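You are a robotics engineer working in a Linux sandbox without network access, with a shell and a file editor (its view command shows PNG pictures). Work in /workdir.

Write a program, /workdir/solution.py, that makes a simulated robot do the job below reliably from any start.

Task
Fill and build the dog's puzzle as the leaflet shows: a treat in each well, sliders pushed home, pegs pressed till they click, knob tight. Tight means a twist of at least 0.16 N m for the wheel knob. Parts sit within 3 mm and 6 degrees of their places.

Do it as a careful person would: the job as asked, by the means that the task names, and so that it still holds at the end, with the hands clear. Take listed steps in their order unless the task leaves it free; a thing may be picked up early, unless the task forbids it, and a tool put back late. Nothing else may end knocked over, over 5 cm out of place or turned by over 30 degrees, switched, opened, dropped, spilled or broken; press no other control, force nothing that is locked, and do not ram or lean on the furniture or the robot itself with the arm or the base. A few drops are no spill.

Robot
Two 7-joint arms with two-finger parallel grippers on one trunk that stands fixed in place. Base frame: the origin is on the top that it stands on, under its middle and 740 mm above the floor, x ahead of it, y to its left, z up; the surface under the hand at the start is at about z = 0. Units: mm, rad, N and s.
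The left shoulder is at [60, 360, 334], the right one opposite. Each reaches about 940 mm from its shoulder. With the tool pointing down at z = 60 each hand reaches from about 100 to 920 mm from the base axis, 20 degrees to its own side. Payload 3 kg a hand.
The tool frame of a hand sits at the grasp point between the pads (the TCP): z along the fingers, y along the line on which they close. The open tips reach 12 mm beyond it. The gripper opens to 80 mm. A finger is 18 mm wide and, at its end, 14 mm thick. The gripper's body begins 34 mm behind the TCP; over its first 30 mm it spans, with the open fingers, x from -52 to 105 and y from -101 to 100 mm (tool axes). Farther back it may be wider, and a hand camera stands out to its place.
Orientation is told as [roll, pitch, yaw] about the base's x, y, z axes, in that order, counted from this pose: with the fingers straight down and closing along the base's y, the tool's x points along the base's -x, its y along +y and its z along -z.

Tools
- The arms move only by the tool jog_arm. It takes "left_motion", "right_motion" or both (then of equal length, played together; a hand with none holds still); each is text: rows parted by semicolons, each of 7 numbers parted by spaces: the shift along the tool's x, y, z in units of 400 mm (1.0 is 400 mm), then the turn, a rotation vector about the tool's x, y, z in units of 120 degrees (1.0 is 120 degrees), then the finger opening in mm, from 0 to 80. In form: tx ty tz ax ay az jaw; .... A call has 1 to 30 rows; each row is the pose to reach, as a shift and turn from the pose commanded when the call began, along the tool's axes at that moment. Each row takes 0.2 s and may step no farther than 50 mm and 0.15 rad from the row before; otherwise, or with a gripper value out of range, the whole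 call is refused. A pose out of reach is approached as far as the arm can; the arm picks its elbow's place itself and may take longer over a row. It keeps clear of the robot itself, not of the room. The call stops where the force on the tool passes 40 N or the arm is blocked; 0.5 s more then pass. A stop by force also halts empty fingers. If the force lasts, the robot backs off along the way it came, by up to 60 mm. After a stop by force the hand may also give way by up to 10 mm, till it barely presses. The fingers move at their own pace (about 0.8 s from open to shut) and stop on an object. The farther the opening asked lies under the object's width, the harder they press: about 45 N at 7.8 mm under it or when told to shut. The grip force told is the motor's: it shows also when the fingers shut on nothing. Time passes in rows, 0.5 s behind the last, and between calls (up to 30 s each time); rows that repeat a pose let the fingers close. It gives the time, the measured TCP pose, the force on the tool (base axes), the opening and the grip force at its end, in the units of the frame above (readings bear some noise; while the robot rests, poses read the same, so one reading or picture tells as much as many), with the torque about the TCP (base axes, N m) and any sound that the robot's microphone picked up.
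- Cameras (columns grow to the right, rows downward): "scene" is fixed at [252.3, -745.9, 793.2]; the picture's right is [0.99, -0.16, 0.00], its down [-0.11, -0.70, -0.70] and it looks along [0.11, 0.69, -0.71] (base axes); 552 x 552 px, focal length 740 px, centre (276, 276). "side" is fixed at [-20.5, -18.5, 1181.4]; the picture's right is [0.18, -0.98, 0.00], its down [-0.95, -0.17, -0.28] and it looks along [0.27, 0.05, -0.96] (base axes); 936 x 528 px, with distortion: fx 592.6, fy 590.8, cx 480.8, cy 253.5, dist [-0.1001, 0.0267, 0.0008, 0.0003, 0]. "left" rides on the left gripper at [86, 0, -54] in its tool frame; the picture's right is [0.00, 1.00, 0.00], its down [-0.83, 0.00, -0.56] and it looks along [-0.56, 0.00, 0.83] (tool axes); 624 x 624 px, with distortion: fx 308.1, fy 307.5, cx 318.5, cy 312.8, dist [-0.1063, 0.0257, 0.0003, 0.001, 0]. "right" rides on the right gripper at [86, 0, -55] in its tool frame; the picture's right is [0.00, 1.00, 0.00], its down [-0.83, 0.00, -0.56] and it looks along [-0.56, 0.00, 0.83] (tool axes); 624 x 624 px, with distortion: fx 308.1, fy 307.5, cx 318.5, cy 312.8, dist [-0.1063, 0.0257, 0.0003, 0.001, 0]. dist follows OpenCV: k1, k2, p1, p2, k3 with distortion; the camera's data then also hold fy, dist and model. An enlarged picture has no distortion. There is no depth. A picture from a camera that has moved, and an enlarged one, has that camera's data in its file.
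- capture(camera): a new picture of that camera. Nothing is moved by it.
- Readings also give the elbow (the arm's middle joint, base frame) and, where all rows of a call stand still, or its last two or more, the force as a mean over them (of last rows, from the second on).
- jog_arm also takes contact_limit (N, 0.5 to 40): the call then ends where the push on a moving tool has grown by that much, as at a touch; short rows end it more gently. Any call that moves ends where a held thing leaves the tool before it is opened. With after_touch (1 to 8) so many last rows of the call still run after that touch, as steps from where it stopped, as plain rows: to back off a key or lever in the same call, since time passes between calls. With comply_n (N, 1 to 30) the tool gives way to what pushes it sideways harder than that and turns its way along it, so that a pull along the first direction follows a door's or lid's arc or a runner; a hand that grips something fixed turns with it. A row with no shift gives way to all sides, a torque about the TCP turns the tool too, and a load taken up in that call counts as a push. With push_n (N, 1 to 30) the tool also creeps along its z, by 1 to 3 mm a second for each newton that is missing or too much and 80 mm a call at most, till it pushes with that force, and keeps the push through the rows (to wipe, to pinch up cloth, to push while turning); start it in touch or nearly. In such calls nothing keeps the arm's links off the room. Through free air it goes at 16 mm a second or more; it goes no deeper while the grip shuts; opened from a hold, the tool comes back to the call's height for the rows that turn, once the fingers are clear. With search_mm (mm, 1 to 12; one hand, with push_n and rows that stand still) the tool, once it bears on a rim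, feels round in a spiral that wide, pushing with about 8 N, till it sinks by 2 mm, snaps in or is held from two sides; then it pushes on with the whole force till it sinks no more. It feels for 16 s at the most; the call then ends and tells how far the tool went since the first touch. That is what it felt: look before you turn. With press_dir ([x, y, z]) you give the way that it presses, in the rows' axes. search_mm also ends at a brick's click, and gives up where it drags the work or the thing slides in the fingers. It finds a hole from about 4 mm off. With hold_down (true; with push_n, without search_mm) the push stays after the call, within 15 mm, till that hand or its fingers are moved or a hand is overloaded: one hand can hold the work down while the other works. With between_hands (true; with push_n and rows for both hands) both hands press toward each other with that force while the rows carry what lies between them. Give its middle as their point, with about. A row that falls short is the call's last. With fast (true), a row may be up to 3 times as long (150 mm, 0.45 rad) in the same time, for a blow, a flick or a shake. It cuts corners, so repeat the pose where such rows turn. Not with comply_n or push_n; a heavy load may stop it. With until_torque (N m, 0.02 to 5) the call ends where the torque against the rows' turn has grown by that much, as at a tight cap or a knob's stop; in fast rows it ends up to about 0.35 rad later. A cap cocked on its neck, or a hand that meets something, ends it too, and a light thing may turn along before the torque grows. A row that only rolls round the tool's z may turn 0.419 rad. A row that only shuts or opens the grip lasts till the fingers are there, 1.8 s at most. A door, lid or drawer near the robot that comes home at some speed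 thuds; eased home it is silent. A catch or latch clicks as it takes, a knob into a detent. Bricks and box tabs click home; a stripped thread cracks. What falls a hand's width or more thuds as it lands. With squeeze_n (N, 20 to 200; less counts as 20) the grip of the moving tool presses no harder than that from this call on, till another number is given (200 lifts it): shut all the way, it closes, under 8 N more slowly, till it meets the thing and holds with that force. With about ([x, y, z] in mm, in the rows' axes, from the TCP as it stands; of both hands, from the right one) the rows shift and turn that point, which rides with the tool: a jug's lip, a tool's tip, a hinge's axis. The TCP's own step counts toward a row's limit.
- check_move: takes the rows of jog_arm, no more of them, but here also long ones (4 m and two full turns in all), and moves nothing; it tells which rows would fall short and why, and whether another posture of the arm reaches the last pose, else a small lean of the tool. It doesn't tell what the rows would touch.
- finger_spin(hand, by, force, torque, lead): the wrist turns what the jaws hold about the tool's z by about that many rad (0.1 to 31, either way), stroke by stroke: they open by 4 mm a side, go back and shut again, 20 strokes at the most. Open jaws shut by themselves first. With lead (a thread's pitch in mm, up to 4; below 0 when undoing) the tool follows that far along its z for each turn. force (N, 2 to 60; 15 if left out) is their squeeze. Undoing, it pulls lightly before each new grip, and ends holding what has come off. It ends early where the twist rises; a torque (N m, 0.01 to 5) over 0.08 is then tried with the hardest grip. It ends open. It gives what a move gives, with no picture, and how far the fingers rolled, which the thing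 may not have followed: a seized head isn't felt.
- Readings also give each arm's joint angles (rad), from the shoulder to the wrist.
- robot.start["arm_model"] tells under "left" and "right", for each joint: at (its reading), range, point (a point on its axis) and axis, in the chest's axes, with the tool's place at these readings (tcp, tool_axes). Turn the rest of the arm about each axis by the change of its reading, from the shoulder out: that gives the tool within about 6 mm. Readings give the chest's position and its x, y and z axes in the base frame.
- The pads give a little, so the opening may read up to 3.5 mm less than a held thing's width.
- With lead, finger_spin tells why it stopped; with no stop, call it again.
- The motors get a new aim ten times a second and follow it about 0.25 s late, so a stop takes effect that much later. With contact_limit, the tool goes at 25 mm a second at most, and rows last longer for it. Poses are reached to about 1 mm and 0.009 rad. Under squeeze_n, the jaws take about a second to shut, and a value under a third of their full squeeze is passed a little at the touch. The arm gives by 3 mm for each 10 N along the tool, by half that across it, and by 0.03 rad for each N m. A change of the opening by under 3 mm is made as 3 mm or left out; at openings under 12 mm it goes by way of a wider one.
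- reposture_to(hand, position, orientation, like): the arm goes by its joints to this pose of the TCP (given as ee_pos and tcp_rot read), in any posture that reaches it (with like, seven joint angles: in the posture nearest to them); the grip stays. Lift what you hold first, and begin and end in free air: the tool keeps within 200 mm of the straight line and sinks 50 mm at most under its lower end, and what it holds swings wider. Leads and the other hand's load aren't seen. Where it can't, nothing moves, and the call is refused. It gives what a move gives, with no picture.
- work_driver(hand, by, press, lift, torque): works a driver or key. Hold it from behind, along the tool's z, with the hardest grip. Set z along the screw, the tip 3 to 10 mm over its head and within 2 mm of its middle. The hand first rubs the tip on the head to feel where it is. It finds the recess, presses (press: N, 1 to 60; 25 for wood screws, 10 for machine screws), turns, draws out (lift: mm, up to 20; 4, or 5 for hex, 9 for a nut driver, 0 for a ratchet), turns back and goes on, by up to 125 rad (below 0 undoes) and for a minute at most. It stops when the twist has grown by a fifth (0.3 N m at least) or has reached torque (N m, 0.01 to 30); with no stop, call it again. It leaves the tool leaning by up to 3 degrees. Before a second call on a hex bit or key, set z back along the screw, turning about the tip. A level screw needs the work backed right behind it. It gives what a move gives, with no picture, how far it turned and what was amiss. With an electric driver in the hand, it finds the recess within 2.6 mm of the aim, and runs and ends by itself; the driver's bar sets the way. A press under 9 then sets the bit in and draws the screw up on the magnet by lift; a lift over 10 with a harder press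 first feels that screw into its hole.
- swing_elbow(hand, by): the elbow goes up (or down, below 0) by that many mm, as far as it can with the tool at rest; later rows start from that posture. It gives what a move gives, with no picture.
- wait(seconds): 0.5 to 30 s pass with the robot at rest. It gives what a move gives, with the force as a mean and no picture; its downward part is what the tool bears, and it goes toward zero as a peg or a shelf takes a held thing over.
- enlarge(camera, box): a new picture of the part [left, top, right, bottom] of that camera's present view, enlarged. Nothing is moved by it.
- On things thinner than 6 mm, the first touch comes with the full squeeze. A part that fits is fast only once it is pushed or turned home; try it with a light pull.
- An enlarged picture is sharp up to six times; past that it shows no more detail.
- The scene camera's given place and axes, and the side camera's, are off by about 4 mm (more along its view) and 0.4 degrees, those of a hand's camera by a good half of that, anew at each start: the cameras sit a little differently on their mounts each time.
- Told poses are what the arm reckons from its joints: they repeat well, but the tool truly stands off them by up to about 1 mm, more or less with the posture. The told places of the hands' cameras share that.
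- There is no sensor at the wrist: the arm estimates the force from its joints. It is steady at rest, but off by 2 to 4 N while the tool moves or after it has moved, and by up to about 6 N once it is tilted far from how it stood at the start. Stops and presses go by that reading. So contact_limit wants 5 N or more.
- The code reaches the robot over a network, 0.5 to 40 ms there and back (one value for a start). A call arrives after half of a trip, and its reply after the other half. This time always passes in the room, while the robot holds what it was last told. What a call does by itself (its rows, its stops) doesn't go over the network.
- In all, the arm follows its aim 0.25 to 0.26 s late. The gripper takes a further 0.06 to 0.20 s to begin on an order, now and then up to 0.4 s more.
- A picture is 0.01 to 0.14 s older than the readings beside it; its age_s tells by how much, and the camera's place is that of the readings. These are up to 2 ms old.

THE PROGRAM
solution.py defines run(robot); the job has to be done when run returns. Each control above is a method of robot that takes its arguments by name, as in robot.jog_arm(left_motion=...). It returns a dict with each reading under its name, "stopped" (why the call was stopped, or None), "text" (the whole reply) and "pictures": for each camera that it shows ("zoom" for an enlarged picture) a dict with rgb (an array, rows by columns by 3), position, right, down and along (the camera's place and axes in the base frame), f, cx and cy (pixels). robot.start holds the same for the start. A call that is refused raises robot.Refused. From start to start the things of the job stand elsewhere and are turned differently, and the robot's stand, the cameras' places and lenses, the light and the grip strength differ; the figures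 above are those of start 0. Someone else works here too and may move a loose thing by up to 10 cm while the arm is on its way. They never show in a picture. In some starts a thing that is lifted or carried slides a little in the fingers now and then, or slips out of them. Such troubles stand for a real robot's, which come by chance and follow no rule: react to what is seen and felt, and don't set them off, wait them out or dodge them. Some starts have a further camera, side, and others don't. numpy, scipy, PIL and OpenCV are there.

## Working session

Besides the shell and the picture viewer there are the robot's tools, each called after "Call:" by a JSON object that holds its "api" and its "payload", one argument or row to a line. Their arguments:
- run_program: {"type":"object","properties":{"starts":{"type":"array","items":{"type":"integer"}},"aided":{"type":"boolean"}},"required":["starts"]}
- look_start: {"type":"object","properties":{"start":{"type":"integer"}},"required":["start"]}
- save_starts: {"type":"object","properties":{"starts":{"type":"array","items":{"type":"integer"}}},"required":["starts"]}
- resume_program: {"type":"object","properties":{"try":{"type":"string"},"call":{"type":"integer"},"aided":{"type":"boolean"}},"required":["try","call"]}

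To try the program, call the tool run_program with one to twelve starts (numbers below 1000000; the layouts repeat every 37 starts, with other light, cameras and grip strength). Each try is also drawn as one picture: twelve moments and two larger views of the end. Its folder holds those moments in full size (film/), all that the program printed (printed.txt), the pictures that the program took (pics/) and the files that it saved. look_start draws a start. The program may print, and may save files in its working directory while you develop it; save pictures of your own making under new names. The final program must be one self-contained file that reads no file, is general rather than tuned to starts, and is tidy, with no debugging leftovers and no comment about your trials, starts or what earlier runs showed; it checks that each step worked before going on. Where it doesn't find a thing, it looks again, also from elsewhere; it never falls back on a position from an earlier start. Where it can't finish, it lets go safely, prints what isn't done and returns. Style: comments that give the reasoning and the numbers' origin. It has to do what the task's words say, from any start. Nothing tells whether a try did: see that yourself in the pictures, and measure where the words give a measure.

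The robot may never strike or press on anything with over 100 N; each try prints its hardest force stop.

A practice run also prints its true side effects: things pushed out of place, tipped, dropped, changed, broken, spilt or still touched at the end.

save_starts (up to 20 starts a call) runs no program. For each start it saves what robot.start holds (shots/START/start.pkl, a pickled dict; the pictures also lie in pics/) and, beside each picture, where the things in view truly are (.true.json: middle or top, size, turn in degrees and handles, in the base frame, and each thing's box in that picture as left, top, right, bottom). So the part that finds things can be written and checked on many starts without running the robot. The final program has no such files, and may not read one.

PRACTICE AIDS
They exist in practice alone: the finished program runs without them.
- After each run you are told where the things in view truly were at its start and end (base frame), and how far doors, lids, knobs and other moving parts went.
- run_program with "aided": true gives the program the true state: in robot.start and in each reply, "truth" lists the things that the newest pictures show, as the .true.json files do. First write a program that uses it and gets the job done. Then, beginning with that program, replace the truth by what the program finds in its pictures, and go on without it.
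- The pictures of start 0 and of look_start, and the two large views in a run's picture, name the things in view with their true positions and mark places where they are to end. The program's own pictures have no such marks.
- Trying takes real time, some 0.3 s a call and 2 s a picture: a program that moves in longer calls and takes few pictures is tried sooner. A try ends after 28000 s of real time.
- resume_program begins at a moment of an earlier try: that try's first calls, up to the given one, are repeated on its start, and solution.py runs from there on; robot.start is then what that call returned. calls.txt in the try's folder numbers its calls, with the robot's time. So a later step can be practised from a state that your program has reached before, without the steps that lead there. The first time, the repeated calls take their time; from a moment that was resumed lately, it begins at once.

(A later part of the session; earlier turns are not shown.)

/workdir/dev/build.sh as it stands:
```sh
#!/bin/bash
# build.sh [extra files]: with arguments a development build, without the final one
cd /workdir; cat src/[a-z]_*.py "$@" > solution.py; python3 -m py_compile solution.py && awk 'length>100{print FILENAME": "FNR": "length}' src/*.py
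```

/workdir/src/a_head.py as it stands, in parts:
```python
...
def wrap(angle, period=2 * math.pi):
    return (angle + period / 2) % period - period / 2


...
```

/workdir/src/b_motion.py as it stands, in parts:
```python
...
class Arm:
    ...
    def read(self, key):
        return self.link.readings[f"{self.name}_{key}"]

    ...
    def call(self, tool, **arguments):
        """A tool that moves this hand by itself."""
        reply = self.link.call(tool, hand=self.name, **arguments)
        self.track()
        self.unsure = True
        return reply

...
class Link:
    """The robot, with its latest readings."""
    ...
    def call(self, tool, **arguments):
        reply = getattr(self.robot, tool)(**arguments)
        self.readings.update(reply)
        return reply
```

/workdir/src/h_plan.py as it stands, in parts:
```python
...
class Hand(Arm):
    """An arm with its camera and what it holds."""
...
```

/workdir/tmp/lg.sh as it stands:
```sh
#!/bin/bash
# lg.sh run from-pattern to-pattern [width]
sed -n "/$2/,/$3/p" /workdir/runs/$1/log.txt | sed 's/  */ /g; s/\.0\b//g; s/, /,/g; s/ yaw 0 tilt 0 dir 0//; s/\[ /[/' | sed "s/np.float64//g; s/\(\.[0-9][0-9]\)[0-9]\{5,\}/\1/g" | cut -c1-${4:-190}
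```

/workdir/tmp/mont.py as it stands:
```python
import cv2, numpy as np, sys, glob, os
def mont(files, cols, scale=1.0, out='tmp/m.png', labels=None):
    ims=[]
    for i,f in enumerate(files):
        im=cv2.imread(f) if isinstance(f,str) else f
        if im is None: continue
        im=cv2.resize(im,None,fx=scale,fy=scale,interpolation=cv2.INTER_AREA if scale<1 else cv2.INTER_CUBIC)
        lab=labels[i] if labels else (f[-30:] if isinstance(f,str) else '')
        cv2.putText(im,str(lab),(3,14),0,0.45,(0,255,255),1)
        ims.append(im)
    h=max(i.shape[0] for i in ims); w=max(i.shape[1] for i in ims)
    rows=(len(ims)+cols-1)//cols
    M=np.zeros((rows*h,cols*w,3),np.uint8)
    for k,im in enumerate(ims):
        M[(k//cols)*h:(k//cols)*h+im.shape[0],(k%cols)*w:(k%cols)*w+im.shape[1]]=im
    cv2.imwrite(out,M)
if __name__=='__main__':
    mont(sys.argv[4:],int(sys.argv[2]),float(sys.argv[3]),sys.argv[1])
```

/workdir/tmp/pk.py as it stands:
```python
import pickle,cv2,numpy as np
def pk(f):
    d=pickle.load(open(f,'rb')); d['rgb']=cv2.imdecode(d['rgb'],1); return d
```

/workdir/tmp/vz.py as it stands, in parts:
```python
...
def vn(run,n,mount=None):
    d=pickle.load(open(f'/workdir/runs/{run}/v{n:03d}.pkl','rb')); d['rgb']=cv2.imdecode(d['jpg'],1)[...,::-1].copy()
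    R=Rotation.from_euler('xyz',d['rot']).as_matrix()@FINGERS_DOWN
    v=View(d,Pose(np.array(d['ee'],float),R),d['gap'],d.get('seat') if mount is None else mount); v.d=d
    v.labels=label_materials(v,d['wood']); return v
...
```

View /workdir/tmp/o.png

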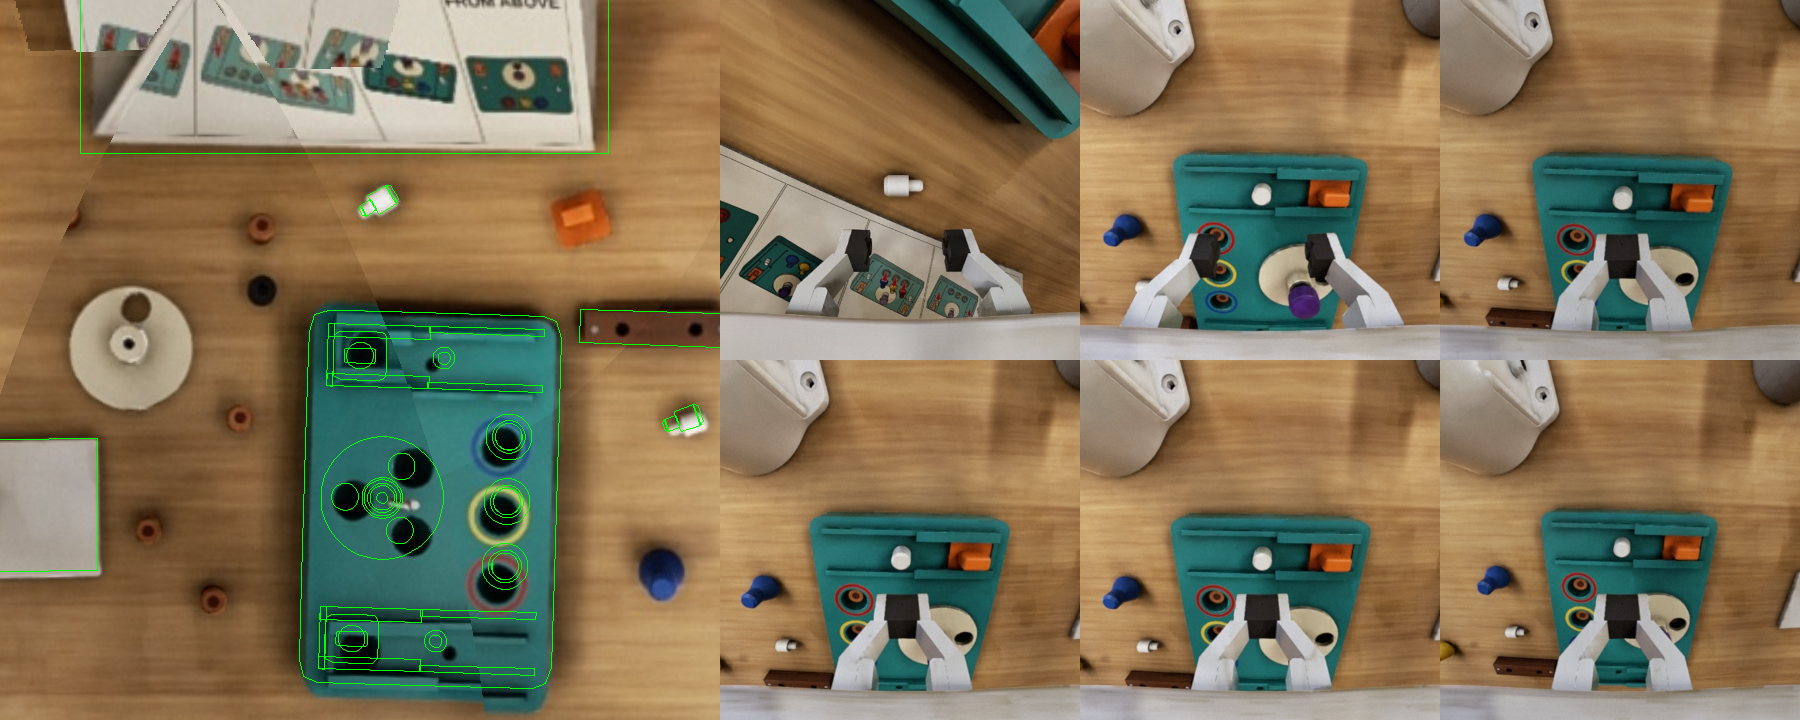

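```bash
cd /workdir/tmp; cat > m2.py <<'E'
exec(open('/workdir/tmp/vz.py').read())
run='024_start5'
ims=[vn(run,n).rgb[...,::-1] for n in (152,154,157,160,163)]
ims=[cv2.resize(i,(380,380)) for i in ims]
cv2.imwrite('o.png',np.hstack(ims))
E
python m2.py; cd ..; cat src/c_shapes.py | sed -n 55,135p; for r in runs/02[34]_start*; do echo $r; tmp/lg.sh $(basename $r) '==== first peg attempt 0' '==== red cone attempt 0' 260 | grep -E 'snap|push_n|inspect.*peg.*41\]' | sed 's/{.*}//' | cut -c1-140; done
```

```text
        middles = (self.rings + np.roll(self.rings, -1, 1)) / 2
        # Each edge point: place, tangent, the normals of the faces that meet there, and
        # whether it shows from any side (a crease or a mark) or only as part of the outline.
        edges = [(middles[k, ::2], around[k, ::2], stack[k, ::2], stack[k + 1, ::2], True)
                 for k in range(len(outlines))]
        for k, face in enumerate(faces):
            count = int((self.levels[k + 1] - self.levels[k]) / 1.5)
            for share in (np.arange(count) + 0.5) / max(count, 1):
                edges.append((self.rings[k] + share * upward[k], upward[k], face,
                              np.roll(face, 1, 0), False))
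        for points, tangents in [*marks, *([window] if window else [])]:
            top = np.tile(UP, (len(points), 1))
            edges.append((points - origin, tangents, top, top, True))
        self.points, self.tangents, self.left, self.right = (
            np.concatenate([edge[k] for edge in edges]) for k in range(4))
        self.tangents /= np.linalg.norm(self.tangents, axis=1, keepdims=True)
        self.sharp = np.concatenate([np.full(len(edge[0]), edge[4]) for edge in edges])

    def contains(self, points):
        """Whether the points lie at least 0.4 mm deep in the solid."""
        z = points[..., 2]
        row = np.interp(z + 0.4, self.levels + 1e-6 * np.arange(len(self.levels)),
                        np.arange(len(self.levels)))
        column = np.arctan2(points[..., 1], points[..., 0]) % (2 * math.pi) / ANGLES[1]
        radius = ndimage.map_coordinates(self.radii, [row, column], order=1, mode="nearest")
        return (self.levels[0] + 0.4 < z) & (z < self.levels[-1] - 0.4) & (
            np.hypot(points[..., 0], points[..., 1]) < radius - 0.4)

    def edges(self, eye):
        """The edge points that an eye (own frame) sees, and their tangents."""
        sight = eye - self.points
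        left, right = (np.einsum("ij,ij->i", face, sight) > 0 for face in (self.left, self.right))
        chosen = np.flatnonzero((left != right) | (self.sharp & left))
        sight = sight[chosen] / np.linalg.norm(sight[chosen], axis=1, keepdims=True)
        steps = np.linspace(1.5, 1.3 * self.height, 10)[:, None, None]
        chosen = chosen[~self.contains(self.points[chosen] + steps * sight).any(0)]
        return self.points[chosen], self.tangents[chosen]


BOARD_TOP = 31.0
WELL_FLOOR = 8.5
POST = (0.0, 40.0)
POST_TOP = 75.0
CONE_WELLS = {"red": (-54.0, -64.0), "yellow": (0.0, -64.0), "blue": (54.0, -64.0)}
WHEEL_WELLS = [(0.0, 71.0), (-26.8, 24.5), (26.8, 24.5)]
CHANNELS = (-118.0, 118.0)  # x of the sliders' channels, which run along the board's y
SLIDER_HOME, PEG_HOLE = 62.0, -8.0  # y in a channel
WELLS = WHEEL_WELLS + [(x, SLIDER_HOME) for x in CHANNELS] + list(CONE_WELLS.values())
WINDOW = 33.7  # from the wheel's middle to its window's, along the wheel's y


def board_marks():
    marks = [circle(x, y, BOARD_TOP - 0.8, 15) for x, y in WELLS]
    for x, y in CONE_WELLS.values():
        marks += [circle(x, y, BOARD_TOP, radius) for radius in (19.3, 23.5)]
    for x in CHANNELS:
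        marks.append(circle(x, PEG_HOLE, BOARD_TOP - 0.8, 4.8))
        for side in (-1, 1):
            marks += [segment((x + side * off, -91, 37.5), (x + side * off, 4, 37.5))
                      for off in (20.6, 26)]
            marks += [segment((x + side * off, 5, 40.6), (x + side * off, 88, 40.6))
                      for off in (15.3, 26)]
    return marks


BOARD = Shape([(oblong(155, 105, 14), 0), (oblong(155, 105, 14), BOARD_TOP - 0.6),
               (oblong(154.5, 104.5, 13.5), BOARD_TOP)], board_marks(), centred=False)
TREAT = Shape([(9, 0), (11, 2), (11, 13), (9, 15)], [circle(0, 0, 15, 5)])
WHEEL = Shape([(51, 0), (51, 5.4), (15, 5.4), (15, 20.7), (14, 21.9)],
              [circle(0, 0, 21.9, 5.2)], window=circle(0, WINDOW, 5.4, 12.2))
COLLAR = Shape([(11, 0), (12, 1), (12, 8), (11, 9)], [circle(0, 0, 9, 5.4)])
KNOB = Shape([(10, 0), (10, 2.4), (16.8, 2.4), (16.8, 15.8), (15.3, 18)])
KNOB_PITCH = 1.25
SLIDER = Shape([(oblong(20, 22, 6.2), 0), (oblong(20, 22, 6.2), 5.4), (oblong(6, 13, 2), 5.4),
                (oblong(6, 13, 2), 24), (oblong(4.8, 11.8, 1), 26.5)])
PEG = Shape([(3.5, 0), (5, 2.2), (5, 12), (9, 12), (9, 29), (7, 32)])
CONE = Shape([(13.5, 0), (13.5, 7), (19, 7), (19, 10.6), (10.9, 25), (10.9, 38), (8, 41)])
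PAD = Shape([(oblong(110, 55, 1), 0), (oblong(110, 55, 1), 8.5)])
RACK = Shape([(oblong(60, 14, 1), 0), (oblong(60, 14, 1), 20)])


runs/023_start0
runs/023_start17
[652.5] inspect v159 first peg -> [-117.8,-8.3,41] yaw -0 tilt 0 dir 0 0.71 [-117.8,-8.3,41] yaw -0 tilt 0 dir 0 []
[659.6] call jog_arm right  heard: snap at [390.1,-150.4,63.8] F [-4,-0.7,18.7] q3 0.37
[736.7] inspect v182 second peg -> [117.9,-9.8,41] 0.73 [117.9,-9.8,41] yaw 0 tilt 0 dir 0 []
[743.7] call jog_arm left  heard: snap at [153.4,-168.9,65.1] F [0.1,0.7,13.5] q3 0.69
runs/023_start24
[550.1] call jog_arm left  the left tool went since the first touch: [-0.7,1.1,-4] | stopped in row 2 (left hand): it sank and bears again,o
[554.2] inspect v126 first peg -> [-118.7,-7.1,41] 0.79 [-118.7,-7.1,41] yaw 0 tilt 0 dir 0 []
[561.1] call jog_arm left  heard: snap at [125.9,-21.6,65.2] F [0,-0.6,16.2] q3 0.69
[599] inspect v141 second peg -> [118.1,-7.6,41] 0.87 [118.1,-7.6,41] yaw 0 tilt 0 dir 0 []
[605.3] call jog_arm left  heard: snap at [365.1,-36.4,64] F [-3.3,2.3,10.4] q3 -0.09
runs/023_start32
[525.6] inspect v113 first peg -> [-117.8,-7.4,41] yaw -0 tilt 0 dir 0 0.67 [-117.8,-7.4,41] yaw -0 tilt 0 dir 0 []
[531.8] call jog_arm left  heard: snap at [123.5,8.5,66.2] F [1.4,-0.5,12.2] q3 0.76
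[551.6] inspect v122 second peg -> [118.1,-7.6,41] yaw -0 tilt 0 dir 0 0.8 [118.1,-7.6,41] yaw -0 tilt 0 dir 0 []
[559.1] call jog_arm right  heard: snap at [361.5,-16.3,63.1] F [-1.2,-1.1,15.3] q3 -0.31
runs/024_start0
[550] inspect v131 first peg -> [-118,-8.1,41] 0.81 [-118,-8.1,41] yaw 0 tilt 0 dir 0 []
[556.8] call jog_arm left  heard: snap at [379.2,138,64.3] F [-2.7,2.5,10.5] q3 0.17
[677.5] call jog_arm right  the right tool went since the first touch: [-0.8,-1,-3.6] | stopped in row 2 (right hand): it sank and bears aga
[679.9] inspect v164 second peg -> [119.1,-8.4,41] 0.84 [119.1,-8.4,41] yaw 0 tilt 0 dir 0 []
[688.7] call jog_arm right  heard: snap at [379.7,-95.6,63.1] F [-5.3,-1.3,19.9] q3 0.08
runs/024_start20
runs/024_start5
[601.9] call jog_arm left  the left tool went since the first touch: [-1.1,-2.5,-2.8] | stopped in row 2 (left hand): it sank and bears agai
[606.2] inspect v153 first peg -> [-119,-9.6,41] 0.66 [-119,-9.6,41] yaw 0 tilt 0 dir 0 []
[616.1] inspect v156 first peg -> [-117.9,-9,41] 0.67 [-117.9,-9,41] yaw 0 tilt 0 dir 0 []
[625.5] inspect v159 first peg -> [-118.9,-8.5,41] 0.71 [-118.9,-8.5,41] yaw 0 tilt 0 dir 0 []
[631.9] call jog_arm left  heard: snap at [210.9,-192.8,65.6] F [0.3,5,12.6] q3 0.24
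[669.2] call jog_arm right  the right tool went since the first touch: [-2.5,-2.5,-4.6] at [446.6,-209.9,53.4] F [4.8,-4.1,9] q3 0.44
[674.1] inspect v168 second peg -> [117,-10.9,41] 0.65 [117,-10.9,41] yaw 0 tilt 0 dir 0 []
[679.9] call jog_arm right  heard: snap at [450.9,-198.4,64.6] F [-1.1,3.5,13] q3 0.52
runs/024_start9
[531.8] call jog_arm right  the right tool went since the first touch: [-0.3,-2,-3.7] | stopped in row 2 (right hand): it sank and bears aga
[533.7] inspect v111 first peg -> [-117.3,-7.8,41] 0.73 [-117.3,-7.8,41] yaw 0 tilt 0 dir 0 []
[541.9] call jog_arm right  heard: snap at [442.9,168.1,63.3] F [-1.8,-5.6,17] q3 -0
[610.5] inspect v136 second peg -> [119,-6.7,41] 0.7 [119,-6.7,41] yaw 0 tilt 0 dir 0 []
[617.1] call jog_arm right  heard: snap at [207.5,173.4,63.1] F [-0.2,-3.3,10.4] q3 0.13
```

View /workdir/tmp/o.png

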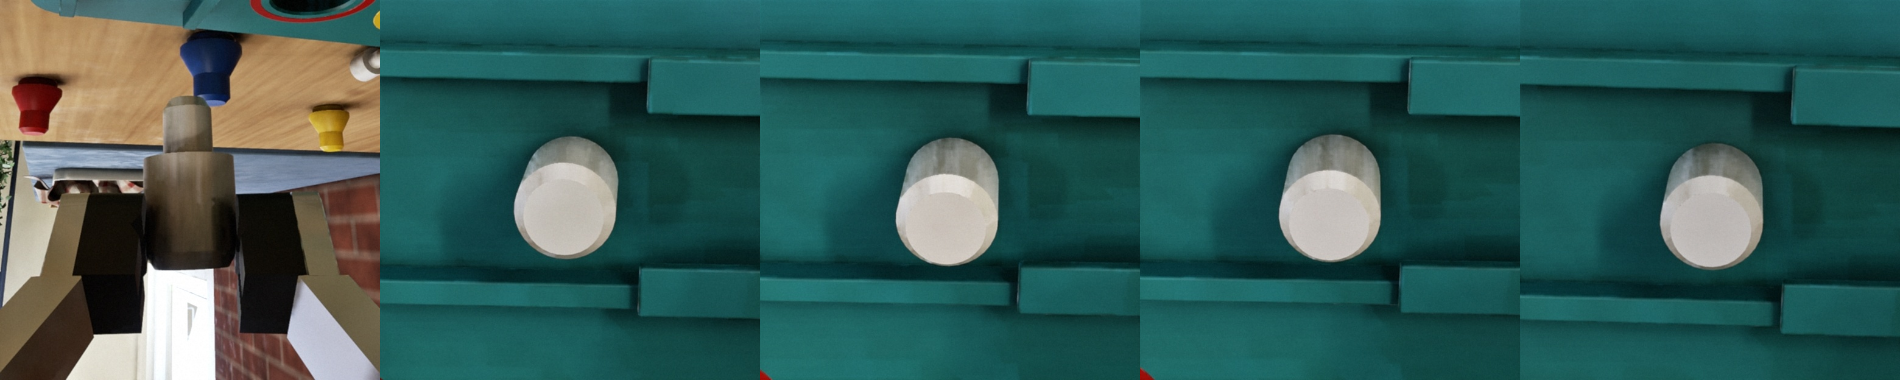

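```bash
cd /workdir; cat > dev/t_roll.py <<'E'


def run(robot):
    link = Link(robot); h = Hand(link, "left")
    def short(t): return ' | '.join(l for l in t.split('\n') if not l.startswith(('left_','right_','chest','clock')))[:420]
    def rows(angles, canonical):
        return "; ".join(f"0 0 0 0 0 {(wrap(a) if canonical else a)/math.radians(120):.5f} 80" for a in angles)
    r = link.call("jog_arm", left_motion=rows(np.linspace(0.3, 2.0, 7), True), fast=True); print(short(r["text"]), h.joints)
    for canonical in (True, False):
        for total in (3.0, 3.3, 4.0):
            A = -np.linspace(0, total, 15)[1:]
            try: print("check", canonical, total, short(robot.check_move(left_motion=rows(A, canonical))["text"]))
            except robot.Refused as e: print("check refused", canonical, total, e)
    sign = -1
    for canonical in (True, False):
        try:
            r = link.call("jog_arm", left_motion=rows(sign*np.linspace(0, 4.0, 15)[1:], canonical), fast=True); print("jog", canonical, short(r["text"]), h.joints); sign = -sign
        except robot.Refused as e: print("jog refused", canonical, e)
E
dev/build.sh dev/t_roll.py
```

```text
(no output)
```

Call:
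{"api": "run_program", "payload": {
  "starts": [0],
  "aided": true
}}

```text
start 0: the program ran to its end; ended at 9 s after 9 calls; force stops 0; side effects: none; picture: runs/025_start0/film.png
truly, at the start (base frame, mm): puzzle board middle [388.0, 20.0, 37.0], turned -90.0 degrees; round dog treat middle [565.0, 263.0, 8.0], turned 44.0 degrees; round dog treat middle [369.0, 200.0, 11.0], turned -3.0 degrees; round dog treat middle [570.0, 72.0, 8.0], turned 163.0 degrees; round dog treat middle [138.0, 262.0, 8.0], turned -97.0 degrees; round dog treat middle [184.0, 343.0, 8.0], turned -36.0 degrees; round dog treat middle [479.0, 378.0, 8.0], turned -174.0 degrees; round dog treat middle [214.0, 102.0, 8.0], turned 12.0 degrees; round dog treat middle [234.0, 54.0, 8.0], turned 79.0 degrees; window wheel middle [479.0, 261.0, 11.0], turned -86.0 degrees; wheel collar middle [575.0, 531.0, 5.0], turned -65.0 degrees; puzzle slider middle [537.0, -69.0, 14.0], turned -169.0 degrees; puzzle slider middle [378.0, -194.0, 14.0], turned 78.0 degrees; red cone middle [555.0, -332.0, 21.0], turned 95.0 degrees; yellow cone middle [538.0, -207.0, 21.0], turned 9.0 degrees; blue cone middle [296.0, -319.0, 21.0], turned 71.0 degrees
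truly, at the end (base frame, mm): puzzle board middle [388.0, 20.0, 37.0], turned -90.0 degrees; round dog treat middle [565.0, 263.0, 8.0], turned 44.0 degrees; round dog treat middle [369.0, 200.0, 11.0], turned -3.0 degrees; round dog treat middle [570.0, 72.0, 8.0], turned 163.0 degrees; round dog treat middle [138.0, 262.0, 8.0], turned -97.0 degrees; round dog treat middle [184.0, 343.0, 8.0], turned -36.0 degrees; round dog treat middle [479.0, 378.0, 8.0], turned -174.0 degrees; round dog treat middle [214.0, 102.0, 8.0], turned 12.0 degrees; round dog treat middle [234.0, 54.0, 8.0], turned 79.0 degrees; window wheel middle [479.0, 261.0, 11.0], turned -86.0 degrees; wheel collar middle [575.0, 531.0, 5.0], turned -65.0 degrees; puzzle slider middle [537.0, -69.0, 14.0], turned -169.0 degrees; puzzle slider middle [378.0, -194.0, 14.0], turned 78.0 degrees; red cone middle [555.0, -332.0, 21.0], turned 95.0 degrees; yellow cone middle [538.0, -207.0, 21.0], turned 9.0 degrees; blue cone middle [296.0, -319.0, 21.0], turned 71.0 degrees
left joints allow a turn about the tool's z of: [1.571, -4.189] [ 0.113 -0.199 -0.169  2.454 -0.044  0.885 -2.03 ]
check True 3.0 every row is in reach
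check True 3.3 left hand would fall short: row 14 (row 14: joint 2, 7 at its end (1 is at the shoulder); short by 2.0 mm and 0.471 rad; another posture of the arm reaches the last pose)
check True 4.0 left hand would fall short: row 11, 12, 13 (row 11: joint 2, 7 at its end (1 is at the shoulder); short by 2.0 mm and 0.628 rad; another posture of the arm reaches the last pose)
check False 3.0 every row is in reach
check False 3.3 every row is in reach
check False 4.0 every row is in reach
jog True left joints allow a turn about the tool's z of: [5.585, -0.175] [-0.248 -0.199  0.188  2.454  0.051  0.883  1.906]
jog False left joints allow a turn about the tool's z of: [1.571, -4.189] [ 0.127 -0.199 -0.185  2.456 -0.044  0.883 -2.03 ]
```

```bash
cd /workdir; tmp/lg.sh 024_start20 '==== knob attempt 0' '==== first slider attempt 0' 420 | grep -v 'board \[' | head -24; echo; for r in 024_start0 024_start5 024_start9; do grep -E 'finger_spin' runs/$r/log.txt | sed 's/  */ /g' | cut -c1-330; done
```

```text
[319] ==== knob attempt 0 call 286
[319] plan knob [392.1,157,9] -> ((0.41),'left',None) 0.1s
[321.1] approach left [392.1,157,17] yaw 30 lean -0 hover 77 cost 0.21 ok q [0.4,0.1,0.1,2.8,-0.1,0.2,1.1]
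[321.1] locate v114 knob [392.1,157,9] -> [393,157.8,9] 0.86 0.98 [] 0.1s
[321.1] plan knob [393,157.8,9] -> ((0.25),'left',None) 0.1s
[324] lower left err [-0.5,0.4,-0.7] F [-0.8,1.7,-1.6]
[326.5] grip knob gap 32.3 load [-0.4,-0,7.3] 
[328.3] approach left [354.7,-205.8,86.8] yaw -0 lean -0 hover 146.8 cost 0.2 ok q [0.7,0.5,0.4,1.9,-0.3,0.8,1.3]
[328.3] load v116 [0.3,0,8.2] change [0.6,0,0.9] [-0,-0,-0] score [0.89,0.92,0.92] base [355.2,-206.3,135.8] yaw -30 tilt 1 dir -103 []
[330.5] lower left err [-0.4,-0.7,1.5] F [-2.2,3.8,1.7]
[335.5] call jog_arm left {'push_n': 8,'search_mm': 3.5,'press_dir': [-2.91e-19,3.86e-19,0.99]} the left tool went since the first touch: [-0.6,1.2,-2.8] | stopped in row 2 (left hand): it sank and bears again,or is held from two sides; the commanded pose is now the measured one at [354.7,-205.5,86.2] F [-1.9,3.7,-1.1] q3 0.34
[344.4] call finger_spin left {'by': 3.14,'force': 15,'torque': 0.25,'lead': 1.25} fingers rolled: 3.142 | strokes: 2 at [355.2,-206.2,80.4] F [-1.6,1.9,-1.7] q3 0.76
[346.2] inspect v117 knob -> [0.2,41,79.5] yaw -0 tilt 0 dir 0 0.88 [0.2,41,79.5] yaw -0 tilt 0 dir 0 []
[347.8] call swing_elbow left {'by': 32.94} at [355.5,-205.6,147.9] F [-2.2,0.5,-1.2] q3 0.39
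[348.8] approach left [354.9,-205.8,83.2] yaw -150 lean -0 hover 143.2 cost 0.36 ok q [0.8,0.5,0.3,1.9,-0.2,0.8,-1.4]
[351.8] lower left err [-0.3,-1.1,-0.2] F [-1,1,-1.5]
knob: the controller broke the call off; the robot may have moved
[418.9] ==== knob attempt 1 call 312
[418.9] inspect v120 knob -> [0.4,43,79.5] yaw -0 tilt 0 dir 0 0.65 [0.4,43,79.5] yaw -0 tilt 0 dir 0 []
[419.9] approach left [354.1,-204.4,83.2] yaw -165 lean -0 hover 143.2 cost 0.35 ok q [0.5,0.6,0.6,1.9,-0.5,0.8,-1.5]
[422.8] lower left err [-0.2,-0.2,0.2] F [0,1.9,-2]
[491.1] call finger_spin left {'by': 31,'force': 15,'torque': 0.25,'lead': 1.25} fingers rolled: 17.802 | strokes: 7 at [354.1,-204,79.9] F [-1.5,2.7,-0.4] q3 0.89
[516.1] call finger_spin left {'by': 31,'force': 15,'torque': 0.25,'lead': 1.25} fingers rolled: 0.489 | strokes: 2 | stopped: the twist at the wrist rose to the torque asked for at [354.1,-204.1,79.8] F [-0.8,2,-1] q3 0.32
[517.9] inspect v123 knob -> [-1.1,40.2,70.9] yaw -0 tilt 0 dir 0 0.86 [-1.1,40.2,70.9] yaw -0 tilt 0 dir 0 []

[ 297.5] call finger_spin left {'by': 3.141592653589793, 'force': 15, 'torque': 0.25, 'lead': 1.25} fingers rolled: 3.142 | strokes: 3 at [427.6, 20.2, 85.8] F [-0.4, -0.1, -0.9] q3 0.52
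[ 373.0] call finger_spin left {'by': 31.0, 'force': 15, 'torque': 0.25, 'lead': 1.25} fingers rolled: 18.151 | strokes: 7 at [427.3, 21.0, 79.8] F [-1.3, 0.9, 0.0] q3 0.98
[ 439.3] call finger_spin left {'by': 31.0, 'force': 15, 'torque': 0.25, 'lead': 1.25} fingers rolled: 15.708 | strokes: 6 at [426.8, 21.4, 76.8] F [-0.9, 0.0, 0.4] q3 0.99
[ 464.0] call finger_spin left {'by': 31.0, 'force': 15, 'torque': 0.25, 'lead': 1.25} fingers rolled: 0.559 | strokes: 2 | stopped: the twist at the wrist rose to the torque asked for at [426.8, 21.1, 76.7] F [-0.1, -0.7, 0.9] q3 0.42
[ 237.9] call finger_spin left {'by': 3.141592653589793, 'force': 15, 'torque': 0.25, 'lead': 1.25} fingers rolled: 3.142 | strokes: 2 at [334.0, -148.7, 86.4] F [-0.1, -0.1, 0.4] q3 0.81
[ 310.8] call finger_spin left {'by': 31.0, 'force': 15, 'torque': 0.25, 'lead': 1.25} fingers rolled: 17.802 | strokes: 7 at [334.8, -148.3, 79.7] F [-1.3, -0.7, 1.0] q3 0.92
[ 372.7] call finger_spin left {'by': 31.0, 'force': 15, 'torque': 0.25, 'lead': 1.25} fingers rolled: 15.708 | strokes: 6 at [334.6, -148.0, 77.2] F [-0.7, 1.6, 0.4] q3 0.94
[ 404.9] call finger_spin left {'by': 31.0, 'force': 15, 'torque': 0.25, 'lead': 1.25} fingers rolled: 1.518 | strokes: 4 | stopped: the twist at the wrist rose to the torque asked for at [334.7, -148.1, 77.3] F [0.1, 0.5, -0.4] q3 0.55
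[ 247.8] call finger_spin left {'by': 3.141592653589793, 'force': 15, 'torque': 0.25, 'lead': 1.25} fingers rolled: 3.142 | strokes: 2 at [324.5, 123.0, 84.5] F [0.2, -0.3, 0.7] q3 0.89
[ 349.0] call finger_spin right {'by': 31.0, 'force': 15, 'torque': 0.25, 'lead': 1.25} fingers rolled: 18.5 | strokes: 7 at [323.4, 123.5, 79.8] F [1.5, 0.1, 0.9] q3 -0.37
[ 413.6] call finger_spin right {'by': 31.0, 'force': 15, 'torque': 0.25, 'lead': 1.25} fingers rolled: 15.708 | strokes: 6 at [324.1, 122.6, 76.3] F [1.4, 1.7, -0.9] q3 -0.38
[ 436.2] call finger_spin right {'by': 31.0, 'force': 15, 'torque': 0.25, 'lead': 1.25} fingers rolled: 0.017 | strokes: 2 | stopped: the twist at the wrist rose to the torque asked for at [324.1, 122.1, 76.5] F [1.0, 1.1, -3.3] q3 0.21
```

```bash
cd /workdir; for r in 024_start0 024_start5 024_start9 024_start20; do echo $r; tmp/lg.sh $r '==== first slider attempt 0' '==== first peg attempt 0' 260 | grep -E 'grip |push_n|inspect|lower|contact_limit' | sed 's/{.*}//; s/(\(right\|left\) hand): the force.*got//' | cut -c1-170 | head -16; done
```

```text
024_start0
[476.7] lower right err [0.2,-0.3,0.2] F [-1,0.2,0.1]
[478.8] grip slider gap 25.2 load [0.1,0,9.6] 
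[483.3] lower right err [0.2,0,-0.3] F [0,0.6,-1]
[485.2] inspect v113 first slider -> [-118.3,-44.5,44.2] yaw 0.2 tilt 0 dir 0 0.67 [-118.3,-44.5,44.2] yaw 0.2 tilt 0 dir 0 [([-117.7,-43.5,45],-0.5,0)]
[489.4] lower right err [-0.6,0.3,-0.4] F [-1.8,-1.7,-0.9]
[497.7] inspect v116 first slider -> [-118,62,44.2] yaw 1.2 tilt 0 dir 0 0.61 [-118,62,44.2] yaw 1.2 tilt 0 dir 0 [([-118.1,63,45],-0.5,0)]
[509.3] lower left err [0.1,0.9,0.8] F [-0.2,0.4,0.6]
[511.4] grip slider gap 25.2 load [-0.9,0,10.1] 
[516.5] call jog_arm left  stopped in row 3  at [341.9,-96.1,61.4] F [-1.2,-0.7,0.4] q3 0.49
[516.5] lower left err [-0.2,0.3,7.1] F [-1.2,-0.7,0.4]
[519.5] call jog_arm left  the left tool went since the first touch: [0.1,-0.5,-7] | stopped in row 2 (left hand): it sank and bears again,or is held from two sides; the 
[521.9] inspect v122 second slider -> [118,-45,44.2] yaw 0.1 tilt 0 dir 0 0.69 [118,-45,44.2] yaw 0.1 tilt 0 dir 0 [([117.4,-44.8,45],180.4,0)]
[526.1] lower left err [-0.2,0.9,0.1] F [0.7,-0.6,0.3]
[534.4] inspect v125 second slider -> [119.2,62.9,44.2] yaw 0.4 tilt 0 dir 0 0.69 [119.2,62.9,44.2] yaw 0.4 tilt 0 dir 0 [([117.5,62.7,45],180.5,0)]
[750.3] inspect v192 first slider -> [-118.9,61.9,44.2] yaw 1.1 tilt 0 dir 0 0.66 [-118.9,61.9,44.2] yaw 1.1 tilt 0 dir 0 [([-119,62.3,45],-0.4,0)]
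[752.1] inspect v194 second slider -> [116.6,62.3,44.2] yaw 0.9 tilt 0 dir 0 0.71 [116.6,62.3,44.2] yaw 0.9 tilt 0 dir 0 [([117.7,62.5,45],180.7,0)]
024_start5
[416.8] lower right err [-0.2,-0.7,0.2] F [-1.4,-0.4,0.9]
[419] grip slider gap 25.3 load [-5.7,-0,11.5] 
[423.6] call jog_arm right  stopped in row 3  at [218.1,-228.4,63.4] F [-0.9,0.2,0.9] q3 0.25
[423.6] lower right err [-0.4,0.5,6.4] F [-0.9,0.2,0.9]
[428.4] call jog_arm right  the right tool went since the first touch: [1.1,-0.5,-5.9] | stopped in row 2 (right hand): it sank and bears again,or is held from two sides;
[430.3] inspect v97 first slider -> [-117.4,-44.4,44.2] yaw 0.8 tilt 0 dir 0 0.68 [-117.4,-44.4,44.2] yaw 0.8 tilt 0 dir 0 [([-116,-44.9,45],0.6,0)]
[440.6] lower left err [-0,-0.1,0.6] F [1.5,-0.5,0.8]
[448.9] inspect v100 first slider -> [-118.4,62.6,44.2] yaw 0.7 tilt 0 dir 0 0.65 [-118.4,62.6,44.2] yaw 0.7 tilt 0 dir 0 [([-117.4,62.6,45],-0.5,0)]
[460.1] lower right err [0,-0.4,0.4] F [-0.6,0.8,1.9]
[462.1] grip slider gap 25.3 load [-0.3,0,9.6] 
[465.7] lower right err [0.7,0.5,0.9] F [0.5,0.2,4.3]
[468.1] inspect v106 second slider -> [119,-44.5,44.2] yaw -0.2 tilt 0 dir 0 0.65 [119,-44.5,44.2] yaw -0.2 tilt 0 dir 0 [([119.6,-44.5,45],179.4,0)]
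[472.2] lower right err [0.5,-0.5,0.2] F [-1.5,1,1.1]
[480.6] inspect v109 second slider -> [119,62.1,44.2] yaw 0.8 tilt 0 dir 0 0.67 [119,62.1,44.2] yaw 0.8 tilt 0 dir 0 [([118.7,62,45],180.4,0)]
[752.3] inspect v197 first slider -> [-117.3,62.4,44.2] yaw 0.3 tilt 0 dir 0 0.63 [-117.3,62.4,44.2] yaw 0.3 tilt 0 dir 0 [([-118.3,63.6,45],-0.3,0)]
[754] inspect v199 second slider -> [117.9,61.6,44.2] yaw 0.8 tilt 0 dir 0 0.68 [117.9,61.6,44.2] yaw 0.8 tilt 0 dir 0 [([117.3,63,45],180.7,0)]
024_start9
[443.2] lower right err [0.7,-0.2,0.5] F [1.8,0.1,-1.3]
[445.3] grip slider gap 13.3 load [-0.1,0,9.7] 
[449.7] lower right err [0.6,0.9,1.9] F [0.5,-0.3,3.2]
[466.6] call jog_arm right  the right tool went since the first touch: [-1.1,0.4,-0.1] at [443,205.9,53.7] F [0.9,-2.1,5.8] q3 0.18
[469.1] inspect v93 first slider -> [-118.5,-47,44.2] yaw 0.5 tilt 0 dir 0 0.66 [-118.5,-47,44.2] yaw 0.5 tilt 0 dir 0 [([-118.1,-47.1,45],-0.8,0)]
[473.2] lower right err [0.6,0.2,0.3] F [0.5,0.9,-0.8]
[481.8] inspect v96 first slider -> [-116.7,62.4,44.2] yaw 0.2 tilt 0 dir 0 0.63 [-116.7,62.4,44.2] yaw 0.2 tilt 0 dir 0 [([-118.3,62.8,45],0.2,0)]
[488] lower right err [0.6,-0.2,-0] F [3.2,0.3,0.2]
[490.1] grip slider gap 25.2 load [-6.5,0,10.7] 
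[495.4] lower right err [0.3,-0.2,-0.4] F [1.7,0.3,-2.2]
[497.3] inspect v102 second slider -> [118,-44.6,44.2] yaw -0.8 tilt 0 dir 0 0.7 [118,-44.6,44.2] yaw -0.8 tilt 0 dir 0 [([116.6,-44.3,45],-180.8,0)]
[501.5] lower right err [0.3,0.6,-0.2] F [3.1,1.8,-1.5]
[509.9] inspect v105 second slider -> [118.2,62.3,44.2] yaw 0.4 tilt 0 dir 0 0.66 [118.2,62.3,44.2] yaw 0.4 tilt 0 dir 0 [([117.2,61.9,45],-179.7,0)]
[686.6] inspect v165 first slider -> [-118.4,61.4,44.2] yaw 0.7 tilt 0 dir 0 0.62 [-118.4,61.4,44.2] yaw 0.7 tilt 0 dir 0 [([-119.1,61.2,45],0.6,0)]
[686.6] inspect v167 second slider -> [117.1,61.9,44.2] yaw 0.1 tilt 0 dir 0 0.66 [117.1,61.9,44.2] yaw 0.1 tilt 0 dir 0 [([115.8,62.9,45],-179.4,0)]
024_start20
[527.2] lower right err [0.3,-0.5,-0.4] F [-0.5,1.1,2.2]
[529.3] grip slider gap 25.1 load [-4.6,-0,11.8] 
[534.7] call jog_arm right  stopped in row 3  at [258,-100,56.6] F [0.1,0.1,3] q3 0.74
[534.7] lower right err [-0.4,-0.5,0.4] F [0.1,0.1,3]
[536.5] inspect v129 first slider -> [-118,-44.9,44.2] yaw 0.4 tilt 0 dir 0 0.69 [-118,-44.9,44.2] yaw 0.4 tilt 0 dir 0 [([-116.6,-44.7,45],180.3,0)]
[545.5] lower left err [0.1,-0.2,0.1] F [0.1,1.6,0.1]
[553.8] inspect v132 first slider -> [-116.9,62.6,44.2] yaw 0.1 tilt 0 dir 0 0.65 [-116.9,62.6,44.2] yaw 0.1 tilt 0 dir 0 [([-118,62.1,45],180.8,0)]
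[565.3] lower right err [0.6,-0.9,0.5] F [-1,0.1,1.9]
[581.7] lower right err [0.2,0.4,0] F [-1.3,-0.1,1.7]
[596.3] lower right err [0.1,0,0.8] F [-0.2,-0.5,4]
[611.9] lower right err [1.3,-0.3,0] F [-2.2,0.8,2.2]
[628] lower right err [0.2,-0.4,0.2] F [-2,-0.7,3.6]
[644] lower right err [-0.2,0.2,-0.7] F [-1.4,-0.9,2.3]
[681] lower right err [0.3,-0.4,0.2] F [-1.7,-0.9,2.4]
[696] lower right err [-0.5,0.3,-0.3] F [-1.3,1.3,4]
[712] lower right err [-0.9,0.2,0.2] F [-2,-0.3,2.9]
```

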